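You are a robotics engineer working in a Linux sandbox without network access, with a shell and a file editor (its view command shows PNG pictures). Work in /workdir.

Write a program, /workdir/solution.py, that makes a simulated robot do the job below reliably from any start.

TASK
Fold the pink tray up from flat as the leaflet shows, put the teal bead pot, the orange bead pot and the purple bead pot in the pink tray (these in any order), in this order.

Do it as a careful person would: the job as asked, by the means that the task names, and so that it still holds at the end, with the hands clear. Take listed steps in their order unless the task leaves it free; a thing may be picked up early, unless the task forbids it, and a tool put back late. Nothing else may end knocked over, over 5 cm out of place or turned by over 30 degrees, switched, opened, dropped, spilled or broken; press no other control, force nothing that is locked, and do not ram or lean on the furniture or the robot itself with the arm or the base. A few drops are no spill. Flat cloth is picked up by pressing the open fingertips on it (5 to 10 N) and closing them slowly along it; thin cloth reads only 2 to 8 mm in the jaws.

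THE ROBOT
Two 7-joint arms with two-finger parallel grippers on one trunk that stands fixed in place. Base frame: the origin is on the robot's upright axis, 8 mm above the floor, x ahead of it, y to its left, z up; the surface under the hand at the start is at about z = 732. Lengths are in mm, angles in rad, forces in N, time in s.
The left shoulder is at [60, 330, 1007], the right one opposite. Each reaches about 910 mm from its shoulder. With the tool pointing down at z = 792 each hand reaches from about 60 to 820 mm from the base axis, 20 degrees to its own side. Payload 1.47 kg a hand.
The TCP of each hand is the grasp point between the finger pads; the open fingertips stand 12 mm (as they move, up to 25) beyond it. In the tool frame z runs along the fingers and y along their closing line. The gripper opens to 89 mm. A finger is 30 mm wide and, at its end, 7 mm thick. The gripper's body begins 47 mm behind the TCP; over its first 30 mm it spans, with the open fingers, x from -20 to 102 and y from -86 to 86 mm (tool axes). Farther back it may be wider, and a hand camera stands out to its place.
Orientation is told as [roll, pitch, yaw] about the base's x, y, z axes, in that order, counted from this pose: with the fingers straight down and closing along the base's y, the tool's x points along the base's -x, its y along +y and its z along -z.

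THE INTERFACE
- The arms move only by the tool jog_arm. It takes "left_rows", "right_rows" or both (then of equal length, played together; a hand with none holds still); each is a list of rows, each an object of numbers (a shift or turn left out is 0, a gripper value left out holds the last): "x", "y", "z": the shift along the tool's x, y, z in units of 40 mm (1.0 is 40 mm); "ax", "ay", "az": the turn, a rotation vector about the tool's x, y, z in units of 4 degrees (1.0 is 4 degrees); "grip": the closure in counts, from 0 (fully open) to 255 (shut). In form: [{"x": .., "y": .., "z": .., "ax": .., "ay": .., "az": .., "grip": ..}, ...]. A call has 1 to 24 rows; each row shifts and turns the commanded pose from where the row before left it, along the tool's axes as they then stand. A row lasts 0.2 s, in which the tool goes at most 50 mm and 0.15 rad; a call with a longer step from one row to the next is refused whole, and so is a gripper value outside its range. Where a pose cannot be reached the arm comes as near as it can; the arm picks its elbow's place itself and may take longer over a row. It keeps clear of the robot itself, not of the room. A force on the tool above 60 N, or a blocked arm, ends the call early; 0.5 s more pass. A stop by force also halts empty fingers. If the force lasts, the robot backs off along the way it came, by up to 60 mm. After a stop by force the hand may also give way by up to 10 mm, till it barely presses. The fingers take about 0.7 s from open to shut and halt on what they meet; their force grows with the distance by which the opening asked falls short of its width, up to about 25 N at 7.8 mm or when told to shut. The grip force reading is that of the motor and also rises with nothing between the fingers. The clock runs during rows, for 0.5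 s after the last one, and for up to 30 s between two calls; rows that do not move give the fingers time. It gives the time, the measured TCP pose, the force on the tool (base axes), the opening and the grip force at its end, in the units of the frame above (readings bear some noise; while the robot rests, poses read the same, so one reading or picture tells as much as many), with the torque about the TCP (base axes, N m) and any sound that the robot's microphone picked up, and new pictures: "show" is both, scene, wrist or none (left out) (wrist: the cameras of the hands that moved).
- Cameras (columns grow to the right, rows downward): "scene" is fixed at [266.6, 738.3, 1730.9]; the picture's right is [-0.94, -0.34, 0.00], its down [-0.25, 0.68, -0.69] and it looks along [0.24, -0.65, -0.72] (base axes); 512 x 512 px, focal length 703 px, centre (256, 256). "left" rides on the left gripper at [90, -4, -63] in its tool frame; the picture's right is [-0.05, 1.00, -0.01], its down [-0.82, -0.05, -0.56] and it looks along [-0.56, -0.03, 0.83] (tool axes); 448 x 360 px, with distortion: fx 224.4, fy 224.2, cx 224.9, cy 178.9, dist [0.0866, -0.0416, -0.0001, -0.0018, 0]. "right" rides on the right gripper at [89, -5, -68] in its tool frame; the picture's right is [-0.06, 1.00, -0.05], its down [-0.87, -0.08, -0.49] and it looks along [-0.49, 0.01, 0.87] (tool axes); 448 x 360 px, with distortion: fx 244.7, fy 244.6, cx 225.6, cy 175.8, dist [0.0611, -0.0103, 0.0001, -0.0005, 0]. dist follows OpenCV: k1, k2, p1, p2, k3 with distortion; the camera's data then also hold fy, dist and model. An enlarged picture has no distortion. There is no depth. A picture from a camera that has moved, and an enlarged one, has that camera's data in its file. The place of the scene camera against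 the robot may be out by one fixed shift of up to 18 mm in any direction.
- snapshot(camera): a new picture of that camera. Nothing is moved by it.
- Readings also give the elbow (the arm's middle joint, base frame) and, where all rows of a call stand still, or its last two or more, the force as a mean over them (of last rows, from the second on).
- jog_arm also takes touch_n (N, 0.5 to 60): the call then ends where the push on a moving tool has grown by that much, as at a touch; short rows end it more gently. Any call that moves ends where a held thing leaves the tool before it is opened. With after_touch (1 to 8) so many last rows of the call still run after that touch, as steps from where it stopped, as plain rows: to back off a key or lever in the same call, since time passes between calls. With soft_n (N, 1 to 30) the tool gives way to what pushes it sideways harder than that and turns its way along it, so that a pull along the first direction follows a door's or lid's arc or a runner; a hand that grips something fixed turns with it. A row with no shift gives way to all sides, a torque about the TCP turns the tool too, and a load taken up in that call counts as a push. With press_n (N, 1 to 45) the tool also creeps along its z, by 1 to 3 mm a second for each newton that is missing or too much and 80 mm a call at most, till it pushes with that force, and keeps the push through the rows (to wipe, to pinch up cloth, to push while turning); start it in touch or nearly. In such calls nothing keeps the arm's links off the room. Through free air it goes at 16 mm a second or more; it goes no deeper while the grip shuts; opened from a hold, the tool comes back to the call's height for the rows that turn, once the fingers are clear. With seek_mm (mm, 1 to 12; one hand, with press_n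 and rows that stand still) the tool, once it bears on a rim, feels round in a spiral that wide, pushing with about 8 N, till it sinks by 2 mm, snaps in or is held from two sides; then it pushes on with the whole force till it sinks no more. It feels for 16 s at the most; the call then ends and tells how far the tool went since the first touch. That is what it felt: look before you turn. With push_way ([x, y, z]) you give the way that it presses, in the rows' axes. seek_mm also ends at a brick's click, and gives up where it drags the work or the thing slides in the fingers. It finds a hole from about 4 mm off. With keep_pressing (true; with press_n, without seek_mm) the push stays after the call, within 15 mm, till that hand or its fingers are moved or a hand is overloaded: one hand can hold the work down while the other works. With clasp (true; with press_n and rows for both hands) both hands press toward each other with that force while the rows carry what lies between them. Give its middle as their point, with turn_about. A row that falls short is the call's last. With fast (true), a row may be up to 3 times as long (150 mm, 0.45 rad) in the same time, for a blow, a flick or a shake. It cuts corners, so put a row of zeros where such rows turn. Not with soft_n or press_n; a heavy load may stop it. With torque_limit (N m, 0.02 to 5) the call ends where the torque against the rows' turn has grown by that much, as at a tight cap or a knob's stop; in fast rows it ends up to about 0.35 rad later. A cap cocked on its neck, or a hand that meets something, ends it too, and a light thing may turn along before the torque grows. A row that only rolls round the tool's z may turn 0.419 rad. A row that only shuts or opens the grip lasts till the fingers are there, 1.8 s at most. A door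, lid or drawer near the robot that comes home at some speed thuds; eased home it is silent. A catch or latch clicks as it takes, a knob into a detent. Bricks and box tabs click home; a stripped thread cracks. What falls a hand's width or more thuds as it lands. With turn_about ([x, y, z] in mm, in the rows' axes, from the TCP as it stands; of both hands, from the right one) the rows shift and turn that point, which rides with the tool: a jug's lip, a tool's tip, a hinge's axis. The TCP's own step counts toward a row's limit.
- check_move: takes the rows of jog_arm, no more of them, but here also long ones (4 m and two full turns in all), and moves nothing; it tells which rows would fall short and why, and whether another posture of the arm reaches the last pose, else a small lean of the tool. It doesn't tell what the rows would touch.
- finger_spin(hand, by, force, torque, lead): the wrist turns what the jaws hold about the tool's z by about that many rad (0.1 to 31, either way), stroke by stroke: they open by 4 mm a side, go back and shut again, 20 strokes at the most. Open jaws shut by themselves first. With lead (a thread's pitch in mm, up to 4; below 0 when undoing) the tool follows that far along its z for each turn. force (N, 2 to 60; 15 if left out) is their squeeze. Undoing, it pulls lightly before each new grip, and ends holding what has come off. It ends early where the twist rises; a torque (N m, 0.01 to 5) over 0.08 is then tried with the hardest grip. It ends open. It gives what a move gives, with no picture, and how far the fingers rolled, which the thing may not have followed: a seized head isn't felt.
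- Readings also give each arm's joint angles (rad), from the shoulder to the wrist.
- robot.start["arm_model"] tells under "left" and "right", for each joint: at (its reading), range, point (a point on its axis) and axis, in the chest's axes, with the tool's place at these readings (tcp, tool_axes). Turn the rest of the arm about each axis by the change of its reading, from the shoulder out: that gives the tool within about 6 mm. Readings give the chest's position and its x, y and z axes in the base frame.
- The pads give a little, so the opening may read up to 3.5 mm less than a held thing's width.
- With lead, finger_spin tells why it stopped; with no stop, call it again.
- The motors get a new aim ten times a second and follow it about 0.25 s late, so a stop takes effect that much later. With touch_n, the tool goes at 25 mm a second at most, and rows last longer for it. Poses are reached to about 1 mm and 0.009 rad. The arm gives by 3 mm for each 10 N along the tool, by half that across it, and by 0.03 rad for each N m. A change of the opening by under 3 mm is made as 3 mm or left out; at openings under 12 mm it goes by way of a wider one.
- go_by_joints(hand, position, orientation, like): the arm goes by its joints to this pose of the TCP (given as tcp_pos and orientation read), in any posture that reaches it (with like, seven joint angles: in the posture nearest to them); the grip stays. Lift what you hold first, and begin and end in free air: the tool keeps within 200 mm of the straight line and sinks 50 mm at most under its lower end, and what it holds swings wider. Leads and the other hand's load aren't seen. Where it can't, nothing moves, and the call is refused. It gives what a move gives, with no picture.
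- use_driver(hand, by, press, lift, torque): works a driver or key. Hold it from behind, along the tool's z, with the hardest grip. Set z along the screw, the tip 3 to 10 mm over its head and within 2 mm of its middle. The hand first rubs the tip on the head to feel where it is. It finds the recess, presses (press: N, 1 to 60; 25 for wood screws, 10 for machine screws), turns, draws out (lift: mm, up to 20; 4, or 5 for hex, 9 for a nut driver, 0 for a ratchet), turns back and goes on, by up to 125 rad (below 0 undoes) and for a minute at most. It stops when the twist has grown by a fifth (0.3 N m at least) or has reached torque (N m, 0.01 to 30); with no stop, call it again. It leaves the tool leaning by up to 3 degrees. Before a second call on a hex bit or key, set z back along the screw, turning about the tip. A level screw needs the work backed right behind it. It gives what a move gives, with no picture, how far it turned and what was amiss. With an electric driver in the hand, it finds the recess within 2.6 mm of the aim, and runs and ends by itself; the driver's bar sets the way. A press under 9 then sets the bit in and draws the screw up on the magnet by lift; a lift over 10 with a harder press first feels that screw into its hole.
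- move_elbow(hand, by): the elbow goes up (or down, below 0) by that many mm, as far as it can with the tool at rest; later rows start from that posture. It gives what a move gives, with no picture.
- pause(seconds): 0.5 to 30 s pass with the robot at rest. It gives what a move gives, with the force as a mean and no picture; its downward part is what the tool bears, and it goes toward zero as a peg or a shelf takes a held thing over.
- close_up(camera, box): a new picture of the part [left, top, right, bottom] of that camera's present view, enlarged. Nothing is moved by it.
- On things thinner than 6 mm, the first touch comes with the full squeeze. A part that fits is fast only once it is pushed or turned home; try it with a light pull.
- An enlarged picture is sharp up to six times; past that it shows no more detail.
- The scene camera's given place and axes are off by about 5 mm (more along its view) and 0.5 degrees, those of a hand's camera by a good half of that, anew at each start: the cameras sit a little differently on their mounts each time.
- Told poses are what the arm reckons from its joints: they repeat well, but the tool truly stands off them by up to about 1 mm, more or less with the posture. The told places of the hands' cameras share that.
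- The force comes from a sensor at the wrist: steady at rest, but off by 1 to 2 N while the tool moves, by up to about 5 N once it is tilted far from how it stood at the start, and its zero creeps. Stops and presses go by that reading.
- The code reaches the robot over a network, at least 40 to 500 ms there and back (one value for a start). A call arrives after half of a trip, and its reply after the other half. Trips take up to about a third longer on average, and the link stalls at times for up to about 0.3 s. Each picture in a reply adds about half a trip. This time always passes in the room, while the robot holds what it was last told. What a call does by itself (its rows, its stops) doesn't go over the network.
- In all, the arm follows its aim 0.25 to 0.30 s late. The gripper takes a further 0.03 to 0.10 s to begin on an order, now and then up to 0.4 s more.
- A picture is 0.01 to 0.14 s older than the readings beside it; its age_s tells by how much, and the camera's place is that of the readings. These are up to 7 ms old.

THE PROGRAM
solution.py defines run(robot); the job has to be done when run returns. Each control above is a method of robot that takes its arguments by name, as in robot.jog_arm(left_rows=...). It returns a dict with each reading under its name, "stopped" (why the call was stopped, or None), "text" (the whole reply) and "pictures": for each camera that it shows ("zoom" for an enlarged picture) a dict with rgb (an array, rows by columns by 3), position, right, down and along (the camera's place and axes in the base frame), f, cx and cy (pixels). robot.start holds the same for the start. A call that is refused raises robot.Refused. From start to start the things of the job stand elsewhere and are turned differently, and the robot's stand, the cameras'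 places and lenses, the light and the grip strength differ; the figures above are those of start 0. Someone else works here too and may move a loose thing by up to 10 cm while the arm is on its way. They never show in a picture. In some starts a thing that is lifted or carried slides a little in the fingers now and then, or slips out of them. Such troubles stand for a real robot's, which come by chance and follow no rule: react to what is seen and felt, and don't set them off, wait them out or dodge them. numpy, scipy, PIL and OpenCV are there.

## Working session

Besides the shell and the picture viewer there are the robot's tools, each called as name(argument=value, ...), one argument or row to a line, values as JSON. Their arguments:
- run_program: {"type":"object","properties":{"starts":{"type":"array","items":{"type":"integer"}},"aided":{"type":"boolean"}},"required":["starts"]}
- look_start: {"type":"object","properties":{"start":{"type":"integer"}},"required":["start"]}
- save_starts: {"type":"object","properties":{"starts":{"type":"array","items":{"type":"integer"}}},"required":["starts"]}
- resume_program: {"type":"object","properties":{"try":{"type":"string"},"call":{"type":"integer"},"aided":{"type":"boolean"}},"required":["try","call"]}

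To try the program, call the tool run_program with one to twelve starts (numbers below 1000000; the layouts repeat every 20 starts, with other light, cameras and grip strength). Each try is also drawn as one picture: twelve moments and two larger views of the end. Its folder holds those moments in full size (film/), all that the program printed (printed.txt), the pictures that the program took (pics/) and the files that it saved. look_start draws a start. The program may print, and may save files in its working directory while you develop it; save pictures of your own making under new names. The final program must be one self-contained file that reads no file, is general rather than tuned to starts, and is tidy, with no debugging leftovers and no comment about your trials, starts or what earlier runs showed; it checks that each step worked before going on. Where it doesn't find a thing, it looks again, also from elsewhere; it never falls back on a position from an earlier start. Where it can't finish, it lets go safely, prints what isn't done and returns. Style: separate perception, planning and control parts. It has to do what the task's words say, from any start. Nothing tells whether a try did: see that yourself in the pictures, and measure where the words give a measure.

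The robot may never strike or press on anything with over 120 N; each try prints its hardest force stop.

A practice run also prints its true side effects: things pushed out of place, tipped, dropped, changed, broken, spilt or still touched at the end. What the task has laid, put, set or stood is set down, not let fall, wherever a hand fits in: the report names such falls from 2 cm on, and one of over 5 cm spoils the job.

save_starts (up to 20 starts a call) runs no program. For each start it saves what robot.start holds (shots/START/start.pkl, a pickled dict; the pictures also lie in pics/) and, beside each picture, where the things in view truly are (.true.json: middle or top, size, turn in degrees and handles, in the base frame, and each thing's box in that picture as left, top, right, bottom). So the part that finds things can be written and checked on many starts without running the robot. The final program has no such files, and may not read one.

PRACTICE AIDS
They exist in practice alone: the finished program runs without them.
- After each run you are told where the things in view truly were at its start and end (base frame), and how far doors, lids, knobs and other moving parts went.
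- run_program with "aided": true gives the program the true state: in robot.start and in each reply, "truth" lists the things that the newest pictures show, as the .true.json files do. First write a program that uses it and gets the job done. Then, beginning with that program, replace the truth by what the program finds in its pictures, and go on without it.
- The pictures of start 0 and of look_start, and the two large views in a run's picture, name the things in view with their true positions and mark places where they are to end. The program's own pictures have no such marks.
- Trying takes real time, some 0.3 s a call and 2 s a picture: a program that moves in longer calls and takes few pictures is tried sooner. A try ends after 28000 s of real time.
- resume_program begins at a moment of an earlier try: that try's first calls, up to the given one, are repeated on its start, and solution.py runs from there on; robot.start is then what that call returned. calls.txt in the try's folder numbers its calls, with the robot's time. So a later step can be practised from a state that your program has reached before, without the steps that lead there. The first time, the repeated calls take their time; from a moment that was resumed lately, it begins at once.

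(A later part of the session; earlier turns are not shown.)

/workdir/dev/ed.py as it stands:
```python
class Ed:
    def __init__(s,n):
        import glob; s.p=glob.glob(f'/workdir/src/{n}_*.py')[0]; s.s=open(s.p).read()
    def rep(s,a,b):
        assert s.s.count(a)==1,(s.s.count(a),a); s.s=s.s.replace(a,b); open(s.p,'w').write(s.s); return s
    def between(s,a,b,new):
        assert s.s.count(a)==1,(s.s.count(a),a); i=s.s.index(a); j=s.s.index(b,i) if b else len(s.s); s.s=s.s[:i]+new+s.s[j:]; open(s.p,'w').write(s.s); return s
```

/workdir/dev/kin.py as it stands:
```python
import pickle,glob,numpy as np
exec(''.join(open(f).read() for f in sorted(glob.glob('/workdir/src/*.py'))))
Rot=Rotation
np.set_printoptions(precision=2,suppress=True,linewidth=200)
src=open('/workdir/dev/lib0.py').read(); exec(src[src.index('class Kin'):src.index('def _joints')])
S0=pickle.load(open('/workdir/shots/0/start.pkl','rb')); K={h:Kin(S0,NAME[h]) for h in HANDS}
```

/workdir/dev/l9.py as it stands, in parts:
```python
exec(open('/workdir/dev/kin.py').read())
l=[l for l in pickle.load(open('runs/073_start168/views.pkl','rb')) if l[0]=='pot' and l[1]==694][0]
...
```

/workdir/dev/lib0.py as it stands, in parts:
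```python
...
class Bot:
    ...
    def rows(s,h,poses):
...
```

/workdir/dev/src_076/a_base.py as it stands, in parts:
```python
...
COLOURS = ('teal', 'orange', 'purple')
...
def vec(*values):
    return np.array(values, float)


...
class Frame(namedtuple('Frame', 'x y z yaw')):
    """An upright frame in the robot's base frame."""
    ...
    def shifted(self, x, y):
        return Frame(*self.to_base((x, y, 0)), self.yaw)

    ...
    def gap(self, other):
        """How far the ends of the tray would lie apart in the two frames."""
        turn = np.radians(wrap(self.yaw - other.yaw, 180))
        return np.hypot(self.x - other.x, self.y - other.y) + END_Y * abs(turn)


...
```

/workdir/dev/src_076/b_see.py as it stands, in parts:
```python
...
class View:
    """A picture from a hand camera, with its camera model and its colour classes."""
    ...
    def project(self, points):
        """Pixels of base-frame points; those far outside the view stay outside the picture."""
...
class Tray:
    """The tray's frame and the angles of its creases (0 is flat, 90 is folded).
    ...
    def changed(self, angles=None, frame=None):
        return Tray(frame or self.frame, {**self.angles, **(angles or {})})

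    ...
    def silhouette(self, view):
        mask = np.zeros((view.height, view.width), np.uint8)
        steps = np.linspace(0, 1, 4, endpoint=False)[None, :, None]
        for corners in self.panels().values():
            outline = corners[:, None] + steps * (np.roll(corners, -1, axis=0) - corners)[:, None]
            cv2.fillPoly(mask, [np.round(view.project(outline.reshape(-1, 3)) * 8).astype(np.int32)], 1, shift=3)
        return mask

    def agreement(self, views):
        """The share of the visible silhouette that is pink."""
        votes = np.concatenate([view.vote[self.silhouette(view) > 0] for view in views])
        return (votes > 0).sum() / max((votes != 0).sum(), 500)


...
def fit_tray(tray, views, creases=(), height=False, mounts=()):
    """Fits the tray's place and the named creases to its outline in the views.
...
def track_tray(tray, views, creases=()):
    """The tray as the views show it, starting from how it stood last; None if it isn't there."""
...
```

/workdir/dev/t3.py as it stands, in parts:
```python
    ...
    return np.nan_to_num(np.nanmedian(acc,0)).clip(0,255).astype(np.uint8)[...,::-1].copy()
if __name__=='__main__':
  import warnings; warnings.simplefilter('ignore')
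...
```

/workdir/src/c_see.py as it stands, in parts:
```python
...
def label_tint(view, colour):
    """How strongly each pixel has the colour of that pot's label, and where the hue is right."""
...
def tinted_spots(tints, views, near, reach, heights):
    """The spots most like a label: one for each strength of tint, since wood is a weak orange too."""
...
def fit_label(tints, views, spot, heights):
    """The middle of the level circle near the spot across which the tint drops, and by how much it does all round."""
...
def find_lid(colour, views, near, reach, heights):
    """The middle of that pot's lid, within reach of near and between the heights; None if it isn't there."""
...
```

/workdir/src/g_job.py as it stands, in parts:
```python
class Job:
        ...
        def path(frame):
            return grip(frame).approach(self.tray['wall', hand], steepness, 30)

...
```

```bash
cd /workdir && md5sum solution.py runs/077_start284/solution.py && head -5 runs/077_start284/calls.txt | cut -c1-200 && for d in runs/077_*; do echo "== $d $(wc -l < $d/calls.txt) $(grep -ciE 'stop|left the tool|thud|leant' $d/calls.txt)"; done; sed -n '300,620p' runs/077_start284/calls.txt | awk '{printf "%s ", $0; if (NR%6==0) print ""}' | cut -c1-220 | head -60
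```

```text
376dd78cbaa940e9f73b37f4d094dac1  solution.py
376dd78cbaa940e9f73b37f4d094dac1  runs/077_start284/solution.py
1 1.6 s jog_arm
2 7.2 s go_by_joints
3 13.1 s go_by_joints
4 13.9 s jog_arm
5 14.7 s jog_arm
== runs/077_start200 361 0
== runs/077_start221 389 0
== runs/077_start242 361 0
== runs/077_start263 358 0
== runs/077_start284 614 0
== runs/077_start305 359 0
== runs/077_start326 361 0
== runs/077_start347 360 0
== runs/077_start368 361 0
== runs/077_start389 358 0
300 509.3 s go_by_joints 301 510.3 s jog_arm 302 512.3 s jog_arm 303 517.5 s jog_arm 304 520.7 s jog_arm 305 526.1 s jog_arm 
306 527.5 s jog_arm 307 532.7 s go_by_joints 308 533.5 s jog_arm 309 533.6 s snapshot 310 534.6 s jog_arm 311 534.6 s snapshot 
312 535.7 s jog_arm 313 536.7 s go_by_joints 314 537.7 s jog_arm 315 538.9 s jog_arm 316 541.5 s jog_arm 317 544.3 s jog_arm 
318 545.3 s jog_arm 319 546.3 s jog_arm 320 547.7 s jog_arm 321 548.7 s jog_arm 322 550.6 s go_by_joints 323 551.4 s jog_arm 
324 551.5 s snapshot 325 553.4 s jog_arm 326 553.4 s snapshot 327 555.0 s jog_arm 328 558.2 s go_by_joints 329 559.2 s jog_arm 
330 564.6 s jog_arm 331 570.1 s jog_arm 332 574.4 s jog_arm 333 575.8 s jog_arm 334 577.6 s jog_arm 335 578.9 s jog_arm 
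336 580.4 s jog_arm 337 581.2 s jog_arm 338 582.0 s jog_arm 339 583.2 s jog_arm 340 584.6 s jog_arm 341 586.0 s jog_arm 
342 589.0 s jog_arm 343 589.1 s snapshot 344 590.2 s jog_arm 345 592.1 s jog_arm 346 593.9 s jog_arm 347 595.7 s jog_arm 
348 598.1 s jog_arm 349 599.1 s jog_arm 350 600.9 s jog_arm 351 602.0 s jog_arm 352 602.9 s go_by_joints 353 603.7 s jog_arm 
354 603.8 s snapshot 355 604.8 s jog_arm 356 608.1 s go_by_joints 357 609.1 s jog_arm 358 614.5 s jog_arm 359 619.9 s jog_arm 
360 624.3 s jog_arm 361 625.6 s jog_arm 362 627.5 s jog_arm 363 628.8 s jog_arm 364 630.2 s jog_arm 365 631.0 s jog_arm 
366 632.2 s jog_arm 367 634.0 s jog_arm 368 635.5 s jog_arm 369 638.5 s jog_arm 370 638.5 s snapshot 371 639.6 s jog_arm 
372 641.5 s jog_arm 373 643.3 s jog_arm 374 645.1 s jog_arm 375 645.9 s jog_arm 376 647.1 s jog_arm 377 648.7 s jog_arm 
378 651.1 s go_by_joints 379 653.6 s go_by_joints 380 655.0 s jog_arm 381 655.0 s snapshot 382 655.1 s snapshot 383 656.4 s jog_arm 
384 658.6 s go_by_joints 385 660.2 s jog_arm 386 661.0 s jog_arm 387 665.2 s go_by_joints 388 666.5 s jog_arm 389 666.6 s snapshot 
390 667.5 s jog_arm 391 668.8 s go_by_joints 392 669.6 s jog_arm 393 669.7 s snapshot 394 672.0 s jog_arm 395 674.4 s go_by_joints 
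396 676.0 s jog_arm 397 676.0 s snapshot 398 676.9 s jog_arm 399 678.3 s go_by_joints 400 679.1 s jog_arm 401 679.2 s snapshot 
402 680.5 s jog_arm 403 682.9 s jog_arm 404 683.7 s jog_arm 405 683.7 s snapshot 406 684.6 s jog_arm 407 685.9 s go_by_joints 
408 686.7 s jog_arm 409 686.9 s snapshot 410 688.3 s jog_arm 411 690.5 s go_by_joints 412 691.3 s jog_arm 413 691.4 s snapshot 
414 692.3 s jog_arm 415 694.2 s go_by_joints 416 695.8 s jog_arm 417 695.9 s snapshot 418 697.7 s jog_arm 419 698.6 s jog_arm 
420 702.7 s go_by_joints 421 704.0 s jog_arm 422 704.1 s snapshot 423 705.0 s jog_arm 424 708.1 s go_by_joints 425 709.1 s jog_arm 
426 709.1 s snapshot 427 710.0 s jog_arm 428 713.1 s go_by_joints 429 714.1 s jog_arm 430 714.1 s snapshot 431 715.3 s jog_arm 
432 720.4 s go_by_joints 433 721.2 s jog_arm 434 721.3 s snapshot 435 722.2 s jog_arm 436 725.3 s go_by_joints 437 726.1 s jog_arm 
438 726.2 s snapshot 439 727.1 s jog_arm 440 730.2 s go_by_joints 441 731.1 s jog_arm 442 731.1 s snapshot 443 732.3 s jog_arm 
444 738.5 s go_by_joints 445 739.3 s jog_arm 446 739.4 s snapshot 447 740.2 s jog_arm 448 743.4 s go_by_joints 449 744.2 s jog_arm 
450 744.3 s snapshot 451 745.1 s jog_arm 452 748.3 s go_by_joints 453 749.1 s jog_arm 454 749.2 s snapshot 455 750.4 s jog_arm 
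456 751.2 s jog_arm 457 753.4 s go_by_joints 458 754.8 s jog_arm 459 754.9 s snapshot 460 755.7 s jog_arm 461 756.9 s go_by_joints 
462 757.7 s jog_arm 463 757.8 s snapshot 464 759.1 s jog_arm 465 760.7 s go_by_joints 466 761.5 s jog_arm 467 761.6 s snapshot 
468 762.5 s jog_arm 469 763.9 s go_by_joints 470 764.7 s jog_arm 471 764.8 s snapshot 472 766.1 s jog_arm 473 769.1 s jog_arm 
474 770.7 s jog_arm 475 770.7 s snapshot 476 771.6 s jog_arm 477 772.9 s go_by_joints 478 773.7 s jog_arm 479 773.8 s snapshot 
480 775.1 s jog_arm 481 777.1 s go_by_joints 482 777.9 s jog_arm 483 777.9 s snapshot 484 778.8 s jog_arm 485 780.8 s go_by_joints 
486 782.4 s jog_arm 487 782.5 s snapshot 488 784.2 s jog_arm 489 785.0 s jog_arm 490 789.0 s go_by_joints 491 790.4 s jog_arm 
492 790.5 s snapshot 493 791.3 s jog_arm 494 794.5 s go_by_joints 495 795.3 s jog_arm 496 795.4 s snapshot 497 796.3 s jog_arm 
498 799.4 s go_by_joints 499 800.4 s jog_arm 500 800.5 s snapshot 501 801.6 s jog_arm 502 806.7 s go_by_joints 503 807.5 s jog_arm 
504 807.6 s snapshot 505 808.5 s jog_arm 506 811.6 s go_by_joints 507 812.4 s jog_arm 508 812.5 s snapshot 509 813.4 s jog_arm 
510 816.5 s go_by_joints 511 817.3 s jog_arm 512 817.4 s snapshot 513 818.5 s jog_arm 514 824.7 s go_by_joints 515 825.5 s jog_arm 
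516 825.5 s snapshot 517 826.4 s jog_arm 518 829.5 s go_by_joints 519 830.4 s jog_arm 520 830.4 s snapshot 521 831.3 s jog_arm 
522 834.4 s go_by_joints 523 835.2 s jog_arm 524 835.3 s snapshot 525 836.6 s jog_arm 526 837.4 s jog_arm 527 839.6 s go_by_joints 
528 841.0 s jog_arm 529 841.1 s snapshot 530 841.9 s jog_arm 531 843.3 s go_by_joints 532 844.1 s jog_arm 533 844.1 s snapshot 
534 845.5 s jog_arm 535 847.2 s go_by_joints 536 848.0 s jog_arm 537 848.1 s snapshot 538 849.0 s jog_arm 539 851.0 s go_by_joints 
540 852.6 s jog_arm 541 852.7 s snapshot 542 854.1 s jog_arm 543 857.0 s jog_arm 544 858.6 s jog_arm 545 858.7 s snapshot 
546 859.5 s jog_arm 547 860.9 s go_by_joints 548 861.7 s jog_arm 549 861.8 s snapshot 550 863.0 s jog_arm 551 865.0 s go_by_joints 
552 865.8 s jog_arm 553 865.9 s snapshot 554 866.8 s jog_arm 555 868.7 s go_by_joints 556 870.4 s jog_arm 557 870.4 s snapshot 
558 872.9 s jog_arm 559 873.0 s snapshot 560 875.9 s jog_arm 561 877.7 s jog_arm 562 881.7 s jog_arm 563 881.8 s snapshot 
564 881.9 s snapshot 565 888.9 s jog_arm 566 891.3 s jog_arm 567 892.3 s jog_arm 568 893.7 s jog_arm 569 894.5 s jog_arm 
570 895.5 s jog_arm 571 897.7 s go_by_joints 572 899.0 s jog_arm 573 899.1 s snapshot 574 900.0 s jog_arm 575 901.4 s go_by_joints 
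576 902.2 s jog_arm 577 902.3 s snapshot 578 903.8 s jog_arm 579 903.9 s snapshot 580 906.8 s jog_arm 581 908.4 s jog_arm 
582 912.2 s jog_arm 583 912.3 s snapshot 584 912.4 s snapshot 585 919.4 s jog_arm 586 921.6 s jog_arm 587 922.6 s jog_arm 
588 924.0 s jog_arm 589 924.9 s jog_arm 590 925.9 s jog_arm 591 927.4 s go_by_joints 592 928.7 s jog_arm 593 928.8 s snapshot 
594 929.6 s jog_arm 595 930.8 s go_by_joints 596 931.6 s jog_arm 597 931.6 s snapshot 598 933.1 s jog_arm 599 933.2 s snapshot 
600 936.1 s jog_arm 601 937.8 s jog_arm 602 941.4 s jog_arm 603 941.4 s snapshot 604 941.6 s snapshot 605 948.8 s jog_arm 
606 951.1 s jog_arm 607 952.1 s jog_arm 608 953.5 s jog_arm 609 954.5 s jog_arm 610 958.6 s go_by_joints 611 960.2 s go_by_joints 
612 961.6 s jog_arm 613 961.6 s snapshot 614 961.7 s snapshot 
```

View /workdir/runs/077_start284/film.png

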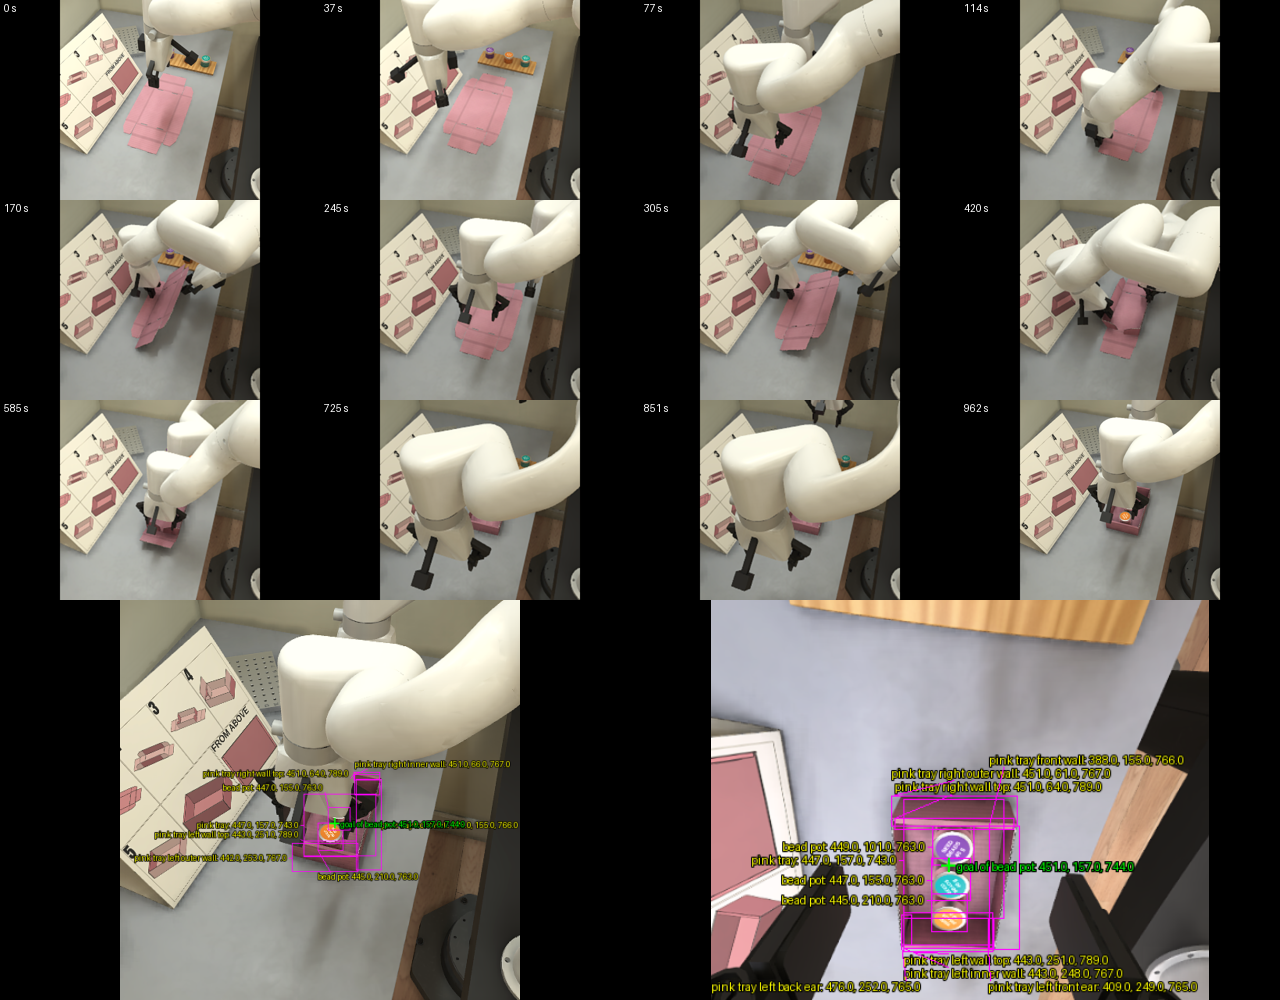

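```bash
cd /workdir && ls runs/077_start284/pics | grep png | tr '\n' ' ' | cut -c1-1500; cat runs/077_start284/pics/$(ls runs/077_start284/pics | grep json | tail -1); echo; python3 - <<'E'
import glob,cv2,numpy as np,os
fs=sorted(glob.glob('runs/077_start284/pics/*_right.png'))
fs=[f for f in fs if int(os.path.basename(f)[:3])>=385][:12]
ims=[]
for f in fs:
    im=cv2.imread(f); cv2.putText(im,os.path.basename(f),(4,14),0,.5,(0,255,255)); ims.append(im)
cv2.imwrite('dev/m.png',np.vstack([np.hstack(ims[i:i+3]) for i in range(0,12,3)]))
E
```

```text
000_left.png 000_right.png 000_scene.png 008_right.png 009_left.png 014_left.png 024_right.png 025_left.png 031_right.png 032_left.png 038_right.png 039_left.png 045_right.png 046_left.png 062_right.png 063_left.png 072_right.png 076_right.png 083_right.png 084_left.png 100_right.png 101_left.png 107_left.png 108_right.png 129_right.png 148_right.png 149_left.png 154_right.png 155_left.png 169_right.png 170_left.png 176_left.png 177_right.png 182_left.png 183_right.png 206_right.png 223_left.png 238_right.png 259_right.png 260_left.png 262_right.png 266_right.png 273_left.png 284_left.png 286_left.png 300_right.png 311_right.png 313_right.png 325_right.png 327_right.png 341_left.png 353_left.png 355_left.png 368_right.png 370_right.png 389_right.png 400_left.png 417_left.png 429_right.png 430_left.png 437_right.png 441_right.png 445_right.png 449_right.png 454_right.png 458_right.png 463_right.png 467_right.png 472_right.png 476_right.png 480_right.png 484_right.png 489_right.png 493_right.png 497_right.png 501_right.png 505_right.png 510_right.png 514_right.png 518_right.png 523_right.png 528_right.png 532_right.png 536_right.png 540_right.png 545_right.png 549_right.png 553_right.png 558_right.png 562_right.png 566_right.png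 570_right.png 574_right.png 578_right.png 583_right.png 587_right.png 591_right.png 596_right.png 601_right.png 605_right.png 609_right.png 613_right.png 615_right.png 619_right.png 620_left.png 630_right.png 634_right.png 636_right.png 640_right.png 64
{"position": [439.5, 384.6, 994.1], "right": [0.9968, 0.0003, 0.0807], "down": [-0.0454, -0.8246, 0.564], "along": [0.0667, -0.5658, -0.8218], "f": 230.2, "cx": 210.6, "cy": 177.9, "fy": 230.2, "dist": [0.0608, -0.016, -0.0006, -0.0007, 0], "model": "radial", "age_s": 0.04}
```

View /workdir/dev/m.png

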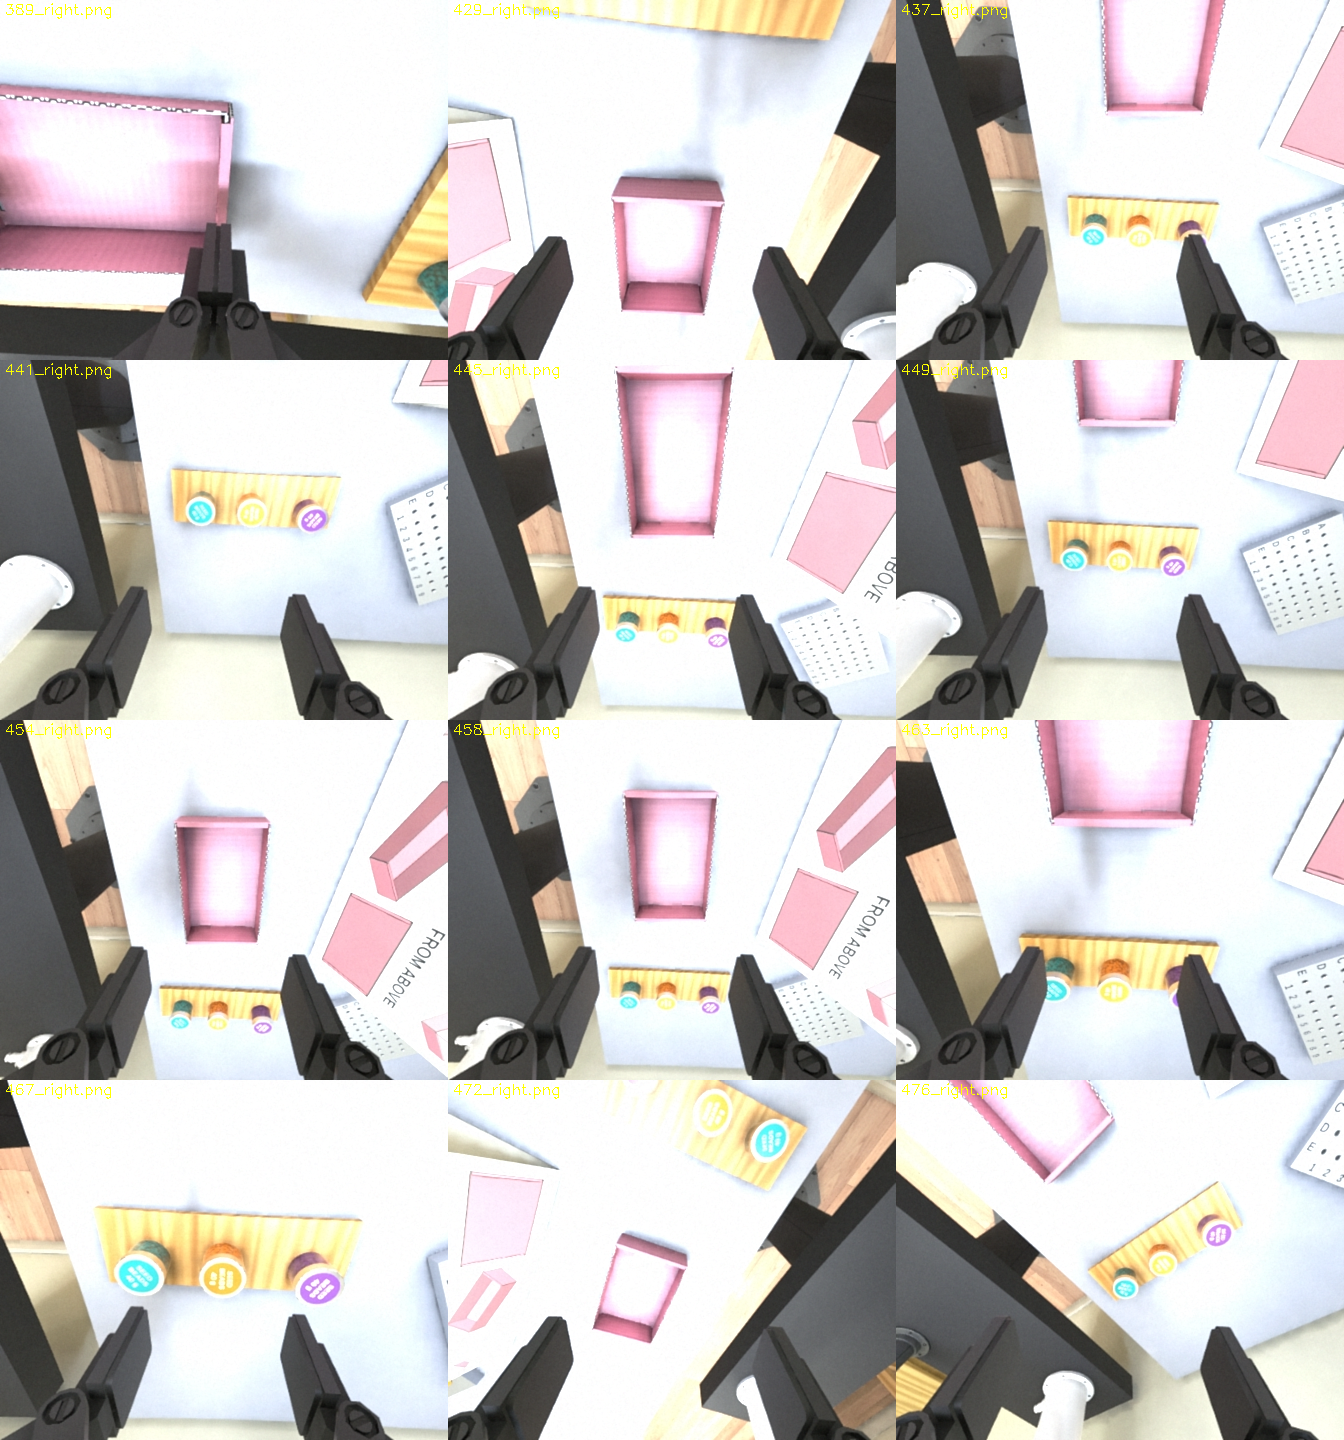

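```bash
cd /workdir && cat > dev/o1.py <<'E'
exec(open('/workdir/dev/kin.py').read())
import json
np.set_printoptions(precision=0)
def load(run,n,cam='right'):
    p=json.load(open(f'/workdir/runs/{run}/pics/{n:03d}_{cam}.json')); p['rgb']=cv2.imread(f'/workdir/runs/{run}/pics/{n:03d}_{cam}.png')[...,::-1]; return p
if __name__=='__main__':
    run='077_start284'
    M={'right':np.zeros(6),'left':np.zeros(6)}
    vs=[View(load(run,n,c),M[c]) for n,c in zip((24,25,31,32,38,39),('right','left')*3)]
    t=fit_tray(Tray(Frame(485,154,742.3,0)),vs,mounts=list(M.values())); print(t.frame,M)
    T=vec(452,-140,791); rows=[]
    for ns,reach in (((437,441),260),((445,449),260),((454,458),260),((463,467),130),((510,514),260),((518,523),130)):
        views=[View(load(run,n),M['right']) for n in ns]
        tints,hues=zip(*(label_tint(v,'orange') for v in views)); H=(772.3,796.3)
        spots=tinted_spots(np.multiply(tints,hues),views,T,reach,H)
        print(ns,[round(v.table_level) for v in views],[(s,*map(lambda x:np.round(x,2),fit_label(tints,views,s,H))) for s in spots],'TRUE',fit_label(tints,views,T,H))
        for v,ti,h in zip(views,tints,hues):
            u,w=v.project(T).astype(int); w=min(w,319); sl=np.s_[w-40:w+40,u-40:u+40]
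            g=lambda a,lo,hi:np.repeat(np.clip((a[sl]-lo)/(hi-lo)*255,0,255)[...,None],3,2)
            rows.append(np.vstack([v.picture['rgb'][sl][...,::-1],g(ti,0,1.2),g(h*1.,0,1)]))
    cv2.imwrite('dev/m.png',cv2.resize(np.hstack(rows[:8]).astype(np.uint8),None,fx=2,fy=2,interpolation=0))
E
python3 dev/o1.py | sed 's/array//g; s/np.float[0-9]*//g'
```

```text
Frame(x=(484.91535622107574), y=(154.04426212829082), z=(742.2999998987463), yaw=(0.2746404192864387)) {'right': ([-2., -0.,  2.,  0.,  0., -0.]), 'left': ([-0.,  1.,  1.,  0.,  0., -0.])}
(437, 441) [190, 223] [(([ 352., -110.,  793.]), ([ 349., -123.,  796.]), (0.02)), (([ 446., -114.,  778.]), ([ 443., -103.,  794.]), (0.03)), (([ 448., -120.,  772.]), ([ 447., -121.,  772.]), (0.0)), (([ 446., -120.,  772.]), ([ 446., -121.,  772.]), (0.0))] TRUE (([ 451., -140.,  791.]), (0.12646614))
(445, 449) [120, 230] [(([ 458., -110.,  778.]), ([ 448., -105.,  783.]), (0.04)), (([ 452., -116.,  772.]), ([ 448., -108.,  780.]), (0.04)), (([ 450., -118.,  772.]), ([ 448., -107.,  780.]), (0.04)), (([ 450., -118.,  772.]), ([ 448., -107.,  780.]), (0.04))] TRUE (([ 451., -139.,  793.]), (0.0889592))
(454, 458) [190, 206] [(([ 472., -128.,  772.]), ([ 470., -120.,  772.]), (0.0)), (([450., -82., 796.]), ([450., -85., 796.]), (0.08)), (([450., -98., 787.]), ([450., -97., 787.]), (0.11)), (([ 450., -106.,  781.]), ([ 450., -105.,  781.]), (0.12))] TRUE (([ 450., -140.,  793.]), (0.07894079))
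(463, 467) [239, 240] [(([ 466., -102.,  793.]), ([ 465., -101.,  792.]), (0.03)), (([ 438., -104.,  787.]), ([ 438., -103.,  789.]), (0.02)), (([ 450., -110.,  778.]), ([ 449., -108.,  782.]), (0.04)), (([ 450., -118.,  772.]), ([ 449., -108.,  782.]), (0.04))] TRUE (([ 451., -139.,  792.]), (0.21306477))
(510, 514) [220, 161] [(([ 350., -110.,  796.]), ([ 350., -122.,  796.]), (0.03)), (([ 444., -114.,  778.]), ([ 443., -107.,  782.]), (0.03)), (([ 446., -110.,  784.]), ([ 443., -102.,  795.]), (0.02)), (([ 446., -116.,  778.]), ([ 443., -106.,  784.]), (0.03))] TRUE (([ 451., -140.,  792.]), (0.13437012))
(518, 523) [113, 131] [(([ 458., -114.,  775.]), ([ 448., -109.,  778.]), (0.05)), (([ 452., -116.,  772.]), ([ 448., -109.,  779.]), (0.05)), (([ 450., -118.,  772.]), ([ 448., -109.,  779.]), (0.05)), (([ 450., -118.,  772.]), ([ 448., -109.,  779.]), (0.05))] TRUE (([ 451., -140.,  792.]), (0.09021166))
```

View /workdir/dev/m.png

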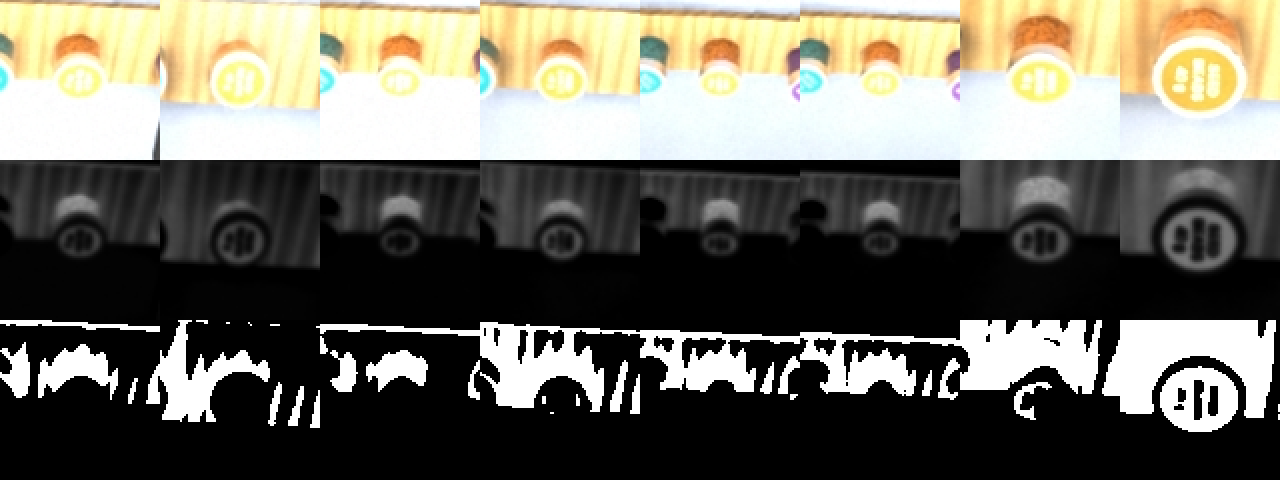

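```bash
cd /workdir && cat > dev/o2.py <<'E'
import sys; sys.path.insert(0,'/workdir/dev')
from o1 import *
from multiprocessing import Pool
L=[]
for d in sorted(glob.glob('runs/06[369]_*')+glob.glob('runs/07[246]_*')):
    for l in pickle.load(open(d+'/views.pkl','rb')):
        if l[0]=='lid' and l[5]: L.append((d[5:8]+':'+d[14:],l))
m=vec(-2,0,2,0,0,0); T=vec(452,-140,791); P=[[376,-142,791],[452,-140,791],[543,-145,791]]
for ns,reach in (((437,441),260),((445,449),260),((454,458),260),((463,467),130),((510,514),260),((518,523),130)):
    for c in COLOURS: L.append(('284',('lid',ns[0],c,(T,reach,(772.3,796.3)),[(load('077_start284',n),m) for n in ns],P)))
def one(i):
    d,l=L[i]; r=find_lid(l[2],[View(p,m) for p,m in l[4]],*l[3])
    e=None if r is None else min((r-p for p in l[5]),key=np.linalg.norm)
    return d,l[1],l[2][0],l[3][1],e
R=Pool(4).map(one,range(len(L)),8)
bad=[r for r in R if r[4] is None or np.abs(r[4]).max()>(12 if r[3]>200 else 6)]
print(len(bad),len(R),' | '.join(' '.join(map(str,r)) for r in bad))
E
time python3 dev/o2.py
python3 - <<'E'
import sys; sys.path.insert(0,'/workdir/dev')
from ed import Ed
Ed('b').rep("self.wood = ~self.dark & (redness > 0.05) & (blueness < -0.2)","self.wood = ~self.dark & (burnt | (redness > 0.05)) & (blueness < -0.2)")
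Ed('c').rep("dict.fromkeys((0.22, 0.3, 0.38, 0.46)","dict.fromkeys((0.14, 0.22, 0.3, 0.38, 0.46)")
E
python3 dev/o2.py
python3 - <<'E'
import cv2,numpy as np
ims=[]
for f in ('108_right','129_right','148_right','149_left','206_right','238_right'):
    im=cv2.imread(f'/workdir/runs/077_start284/pics/{f}.png'); cv2.putText(im,f,(4,14),0,.5,(0,0,255)); ims.append(im)
cv2.imwrite('/workdir/dev/m.png',np.vstack([np.hstack(ims[i:i+3]) for i in (0,3)]))
E
sed -n '100,150p' runs/077_start284/calls.txt | sed 's/ s / /; s/jog_arm/j/; s/go_by_joints/G/; s/snapshot/SNAP/' | tr '\n' '|'
```

```text
38 517 063:124 292 o 260 None | 072:161 417 p 260 [  2.  -0. -14.] | 072:161 425 p 130 [ 2.  2. -8.] | 072:161 427 p 130 [ 6.  6. -8.] | 072:161 437 p 130 [ 6. 10. -4.] | 072:161 445 p 130 [ 2.  3. -7.] | 072:161 447 p 130 [ 2.  9. -7.] | 072:161 467 p 130 [ 5. 10. -5.] | 072:161 475 p 130 [ 2.  7. -2.] | 072:198 361 o 130 None | 072:198 371 o 260 [ -5.   1. -12.] | 072:198 381 o 130 None | 072:198 389 o 130 None | 072:198 399 o 260 [ -5.   1. -12.] | 072:198 409 o 130 None | 072:198 419 o 130 None | 072:198 429 o 130 None | 072:198 449 o 130 None | 072:198 459 o 130 None | 072:198 467 o 130 None | 072:198 487 o 130 None | 072:198 497 o 130 None | 072:198 507 o 130 None | 072:198 515 o 130 None | 072:198 535 o 130 None | 072:198 545 o 130 None | 072:198 555 o 130 None | 072:198 575 o 130 None | 072:198 583 o 130 None | 072:198 601 o 130 None | 074:198 89 o 260 None | 284 437 o 260 None | 284 445 o 260 None | 284 454 o 260 [ -0.  31. -13.] | 284 454 p 260 [ -4.  22. -19.] | 284 463 o 130 None | 284 510 o 260 None | 284 518 o 130 None
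33 517 072:161 417 p 260 [  2.  -0. -14.] | 072:161 425 p 130 [ 2.  2. -8.] | 072:161 427 p 130 [ 6.  6. -8.] | 072:161 437 p 130 [ 6. 10. -4.] | 072:161 445 p 130 [ 2.  3. -7.] | 072:161 447 p 130 [ 2.  9. -7.] | 072:161 467 p 130 [ 5. 10. -5.] | 072:161 475 p 130 [ 2.  7. -2.] | 072:198 353 o 260 [ -5.   1. -13.] | 072:198 361 o 130 None | 072:198 381 o 130 None | 072:198 389 o 130 None | 072:198 399 o 260 [ -5.   1. -12.] | 072:198 409 o 130 None | 072:198 419 o 130 None | 072:198 429 o 130 None | 072:198 449 o 130 None | 072:198 459 o 130 None | 072:198 467 o 130 None | 072:198 487 o 130 None | 072:198 497 o 130 None | 072:198 507 o 130 None | 072:198 515 o 130 None | 072:198 535 o 130 None | 072:198 545 o 130 None | 072:198 555 o 130 None | 072:198 575 o 130 None | 072:198 583 o 130 None | 072:198 601 o 130 None | 074:198 89 o 260 None | 284 454 o 260 [ -0.  31. -13.] | 284 510 o 260 None | 284 518 o 130 None
100 169.7 j|101 171.8 j|102 173.2 j|103 175.1 G|104 175.9 j|105 176.0 SNAP|106 177.4 j|107 181.3 G|108 182.7 j|109 184.7 j|110 190.3 j|111 192.9 j|112 194.5 j|113 196.3 j|114 198.5 j|115 200.1 G|116 201.5 j|117 202.5 j|118 206.9 G|119 209.1 G|120 210.6 j|121 210.7 SNAP|122 210.8 SNAP|123 212.8 j|124 214.3 G|125 216.1 G|126 217.1 j|127 217.2 SNAP|128 217.3 SNAP|129 219.1 j|130 220.8 j|131 222.4 j|132 224.0 j|133 225.7 j|134 229.8 j|135 231.2 j|136 232.2 j|137 236.4 G|138 240.6 G|139 241.9 j|140 242.0 SNAP|141 242.1 SNAP|142 243.1 j|143 245.4 G|144 247.9 G|145 249.9 j|146 249.9 SNAP|147 250.1 SNAP|148 252.3 j|149 254.1 G|150 256.3 G|
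real	1m21.205s
user	2m16.074s
sys	0m3.342s
```

View /workdir/dev/m.png

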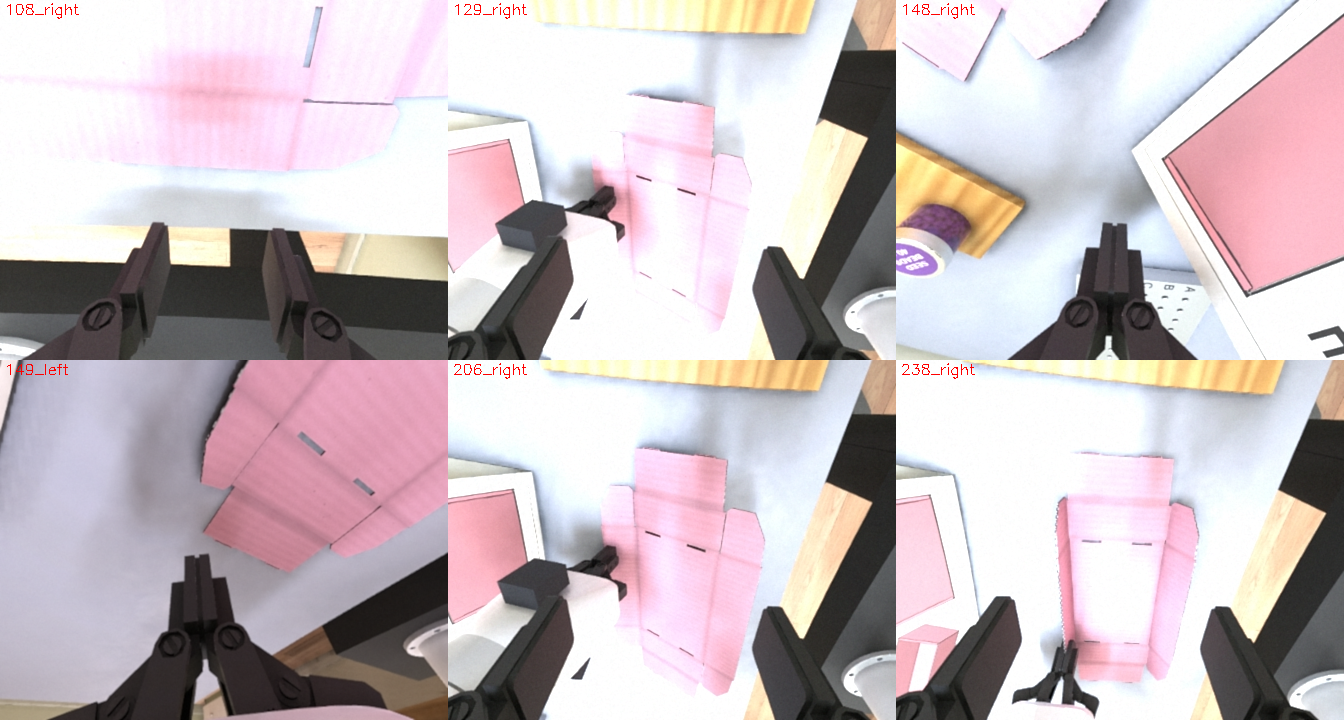

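```bash
cd /workdir && cat > dev/o3.py <<'E'
import sys; sys.path.insert(0,'/workdir/dev')
from o1 import *
np.set_printoptions(precision=1)
run='077_start284'; M={'right':vec(-2,0,2,0,0,0),'left':vec(0,1,1,0,0,0)}
V=lambda n,c='right':View(load(run,n,c),M[c])
t=track_tray(Tray(Frame(440,170,742.3,0)),[V(100),V(101,'left')]); print(np.array(t.frame))
t=t.changed({'page':30},t.frame.shifted(15,0))
v=V(129); r=track_tray(t,[v],['page']); print(r and (np.array(r.frame),r.angles,r.agreement([v])),'guess',t.agreement([v]))
f=fit_tray(t,[v],['page']); print('local',np.array(f.frame),f.angles,f.agreement([v]))
ims=[]
for n,tr in ((108,None),(129,r),(238,None)):
    v=V(n); a=np.ascontiguousarray(v.picture['rgb'][...,::-1]); b=np.repeat(((v.vote+1)*127).astype(np.uint8)[...,None],3,2)
    if tr: cv2.drawContours(b,cv2.findContours(tr.silhouette(v),0,1)[0],-1,(0,0,255)); cv2.drawContours(b,cv2.findContours(t.silhouette(v),0,1)[0],-1,(0,255,0))
    ims.append(np.vstack([a,b])); w=v.rgb.min(axis=2)>257; print(n,v.table_level,'white reads',np.median(v.redness[w]),np.median(v.blueness[w]))
cv2.imwrite('dev/m.png',np.hstack(ims))
E
python3 dev/o3.py
```

```text
[437.  161.5 742.3   0.1]
None guess 0.5614889047959915
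local [449.  157.6 742.3  -0.1] {'page': np.float64(29.835499374685867)} 0.5666172706452917
108 217.1955 white reads 0.014767371 -0.015413382
129 207.71474 white reads 0.013725087 -0.021118503
238 224.4906 white reads 0.024588073 -0.036179565
```

View /workdir/dev/m.png

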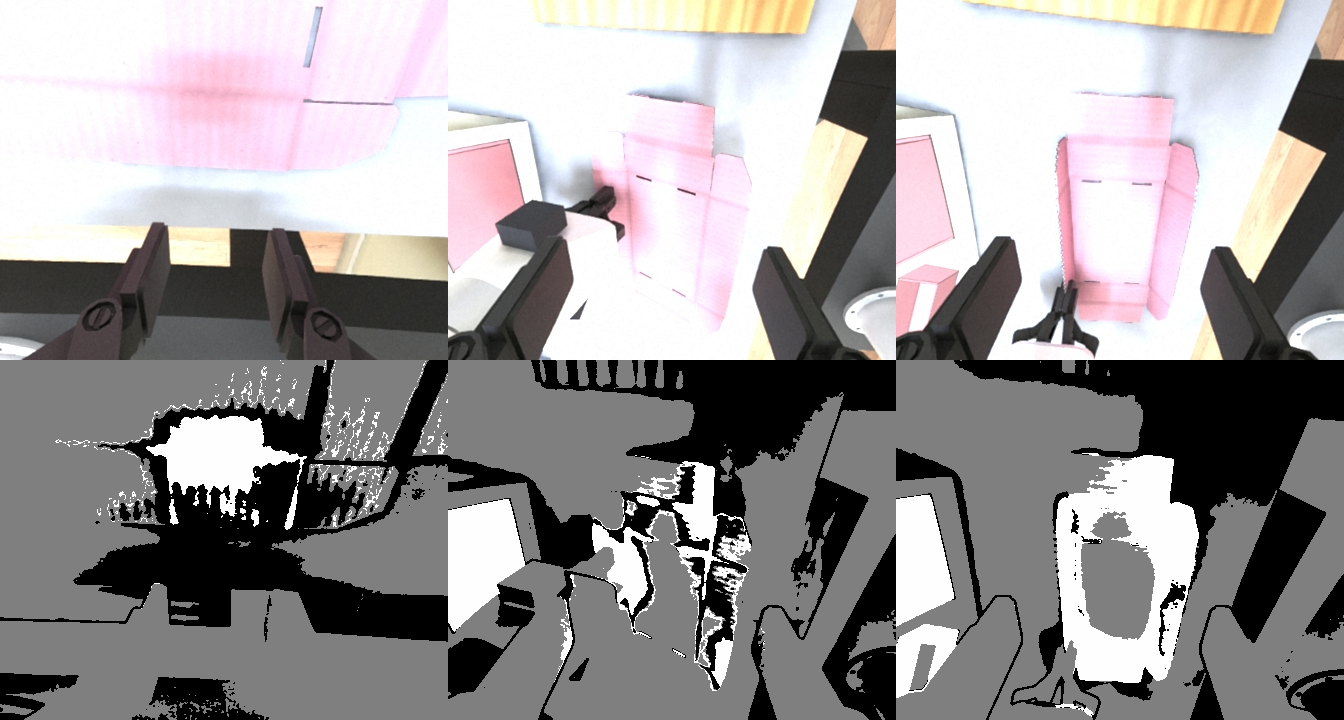

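```bash
cd /workdir && cat > dev/o4.py <<'E'
import sys; sys.path.insert(0,'/workdir/dev')
from o1 import *
from multiprocessing import Pool
np.set_printoptions(precision=1)
def one(d):
    out=[]
    for l in pickle.load(open(d+'/views.pkl','rb')):
        if l[0]!='track' or 'pink tray' not in l[6] or l[6]['pink tray']['n']<l[1]-1: continue
        vs=[View(p,m) for p,m in l[4]]; b=max((v.rgb[...,0]>253).mean() for v in vs)
        if b<.03: continue
        t=l[6]['pink tray']; r=track_tray(Tray(Frame(*l[2]),l[3]),vs,l[5])
        F=Frame(*t['centre'][:2],0,t['yaw']%180-90)
        out.append((d[5:8]+':'+d[14:],l[1],round(float(b),2),r and round(float(F.gap(r.frame)),1),r and round(float(r.agreement(vs)),2),'page' in l[5]))
    return out
R=sum(Pool(4).map(one,sorted(glob.glob('runs/06[369]_*')+glob.glob('runs/072_*')),1),[])
pickle.dump(R,open(sys.argv[1],'wb'))
G=[r[3] for r in R if r[3] is not None and not r[5]]; A=[r[4] for r in R if r[4]]
print(len(R),'none',[r[:2] for r in R if r[3] is None],'gap',np.percentile(G,(50,90,99,100)),'agree',100*np.percentile(A,(0,1,10,50)))
E
time python3 dev/o4.py dev/o4a.pkl
python3 - <<'E'
import sys; sys.path.insert(0,'/workdir/dev')
from ed import Ed
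Ed('b').between("        self.pink = (","        self.neutral",'''        reddish = np.where(burnt, (redness > 0.06) & (green < 248), (redness > 0.11) & (blueness < 0.6 * redness))
        self.pink = ~self.dark & reddish & (blueness > -0.35 * redness)
''')
E
python3 dev/o4.py dev/o4b.pkl; python3 dev/o3.py
python3 - <<'E'
import pickle
a,b=(pickle.load(open(f'/workdir/dev/o4{x}.pkl','rb')) for x in 'ab')
print([(x[:4],y[3]) for x,y in zip(a,b) if x[3] is None or y[3] is None or abs(x[3]-y[3])>1.5])
E
```

```text
405 none [] gap [ 1.7  4.2 11.2 55.8] agree [73.  76.  85.8 99. ]
405 none [] gap [ 1.7  4.4 11.2 56.9] agree [73.  76.  87.4 99. ]
[437.  161.5 742.3   0.1]
(array([449.2, 157.6, 742.3,  -0.1]), {'page': np.float64(29.727360227603288)}, np.float64(0.9709531369436114)) guess 0.9852179878999563
local [449.2 157.7 742.3  -0.1] {'page': np.float64(29.670104322989236)} 0.9709531369436114
108 217.1955 white reads 0.014767371 -0.015413382
129 207.71474 white reads 0.013725087 -0.021118503
238 224.4906 white reads 0.024588073 -0.036179565
[(('069:156', 15, 0.31, 4.0), 7.8), (('069:156', 54, 0.24, 50.7), 56.9)]
real	2m3.962s
user	3m27.998s
sys	0m22.130s
```

save_starts(
  starts=[400,401,402,403,404,405,406,407,408,409,410,411,412,413,414,415,416,417,418,419],
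)

```text
shots/400: start.pkl, pics/000_scene.true.json, pics/000_right.true.json, pics/000_left.true.json
shots/401: start.pkl, pics/000_scene.true.json, pics/000_right.true.json, pics/000_left.true.json
shots/402: start.pkl, pics/000_scene.true.json, pics/000_right.true.json, pics/000_left.true.json
shots/403: start.pkl, pics/000_scene.true.json, pics/000_right.true.json, pics/000_left.true.json
shots/404: start.pkl, pics/000_scene.true.json, pics/000_right.true.json, pics/000_left.true.json
shots/405: start.pkl, pics/000_scene.true.json, pics/000_right.true.json, pics/000_left.true.json
shots/406: start.pkl, pics/000_scene.true.json, pics/000_right.true.json, pics/000_left.true.json
shots/407: start.pkl, pics/000_scene.true.json, pics/000_right.true.json, pics/000_left.true.json
shots/408: start.pkl, pics/000_scene.true.json, pics/000_right.true.json, pics/000_left.true.json
shots/409: start.pkl, pics/000_scene.true.json, pics/000_right.true.json, pics/000_left.true.json
shots/410: start.pkl, pics/000_scene.true.json, pics/000_right.true.json, pics/000_left.true.json
shots/411: start.pkl, pics/000_scene.true.json, pics/000_right.true.json, pics/000_left.true.json
shots/412: start.pkl, pics/000_scene.true.json, pics/000_right.true.json, pics/000_left.true.json
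shots/413: start.pkl, pics/000_scene.true.json, pics/000_right.true.json, pics/000_left.true.json
shots/414: start.pkl, pics/000_scene.true.json, pics/000_right.true.json, pics/000_left.true.json
shots/415: start.pkl, pics/000_scene.true.json, pics/000_right.true.json, pics/000_left.true.json
shots/416: start.pkl, pics/000_scene.true.json, pics/000_right.true.json, pics/000_left.true.json
shots/417: start.pkl, pics/000_scene.true.json, pics/000_right.true.json, pics/000_left.true.json
shots/418: start.pkl, pics/000_scene.true.json, pics/000_right.true.json, pics/000_left.true.json
shots/419: start.pkl, pics/000_scene.true.json, pics/000_right.true.json, pics/000_left.true.json
```

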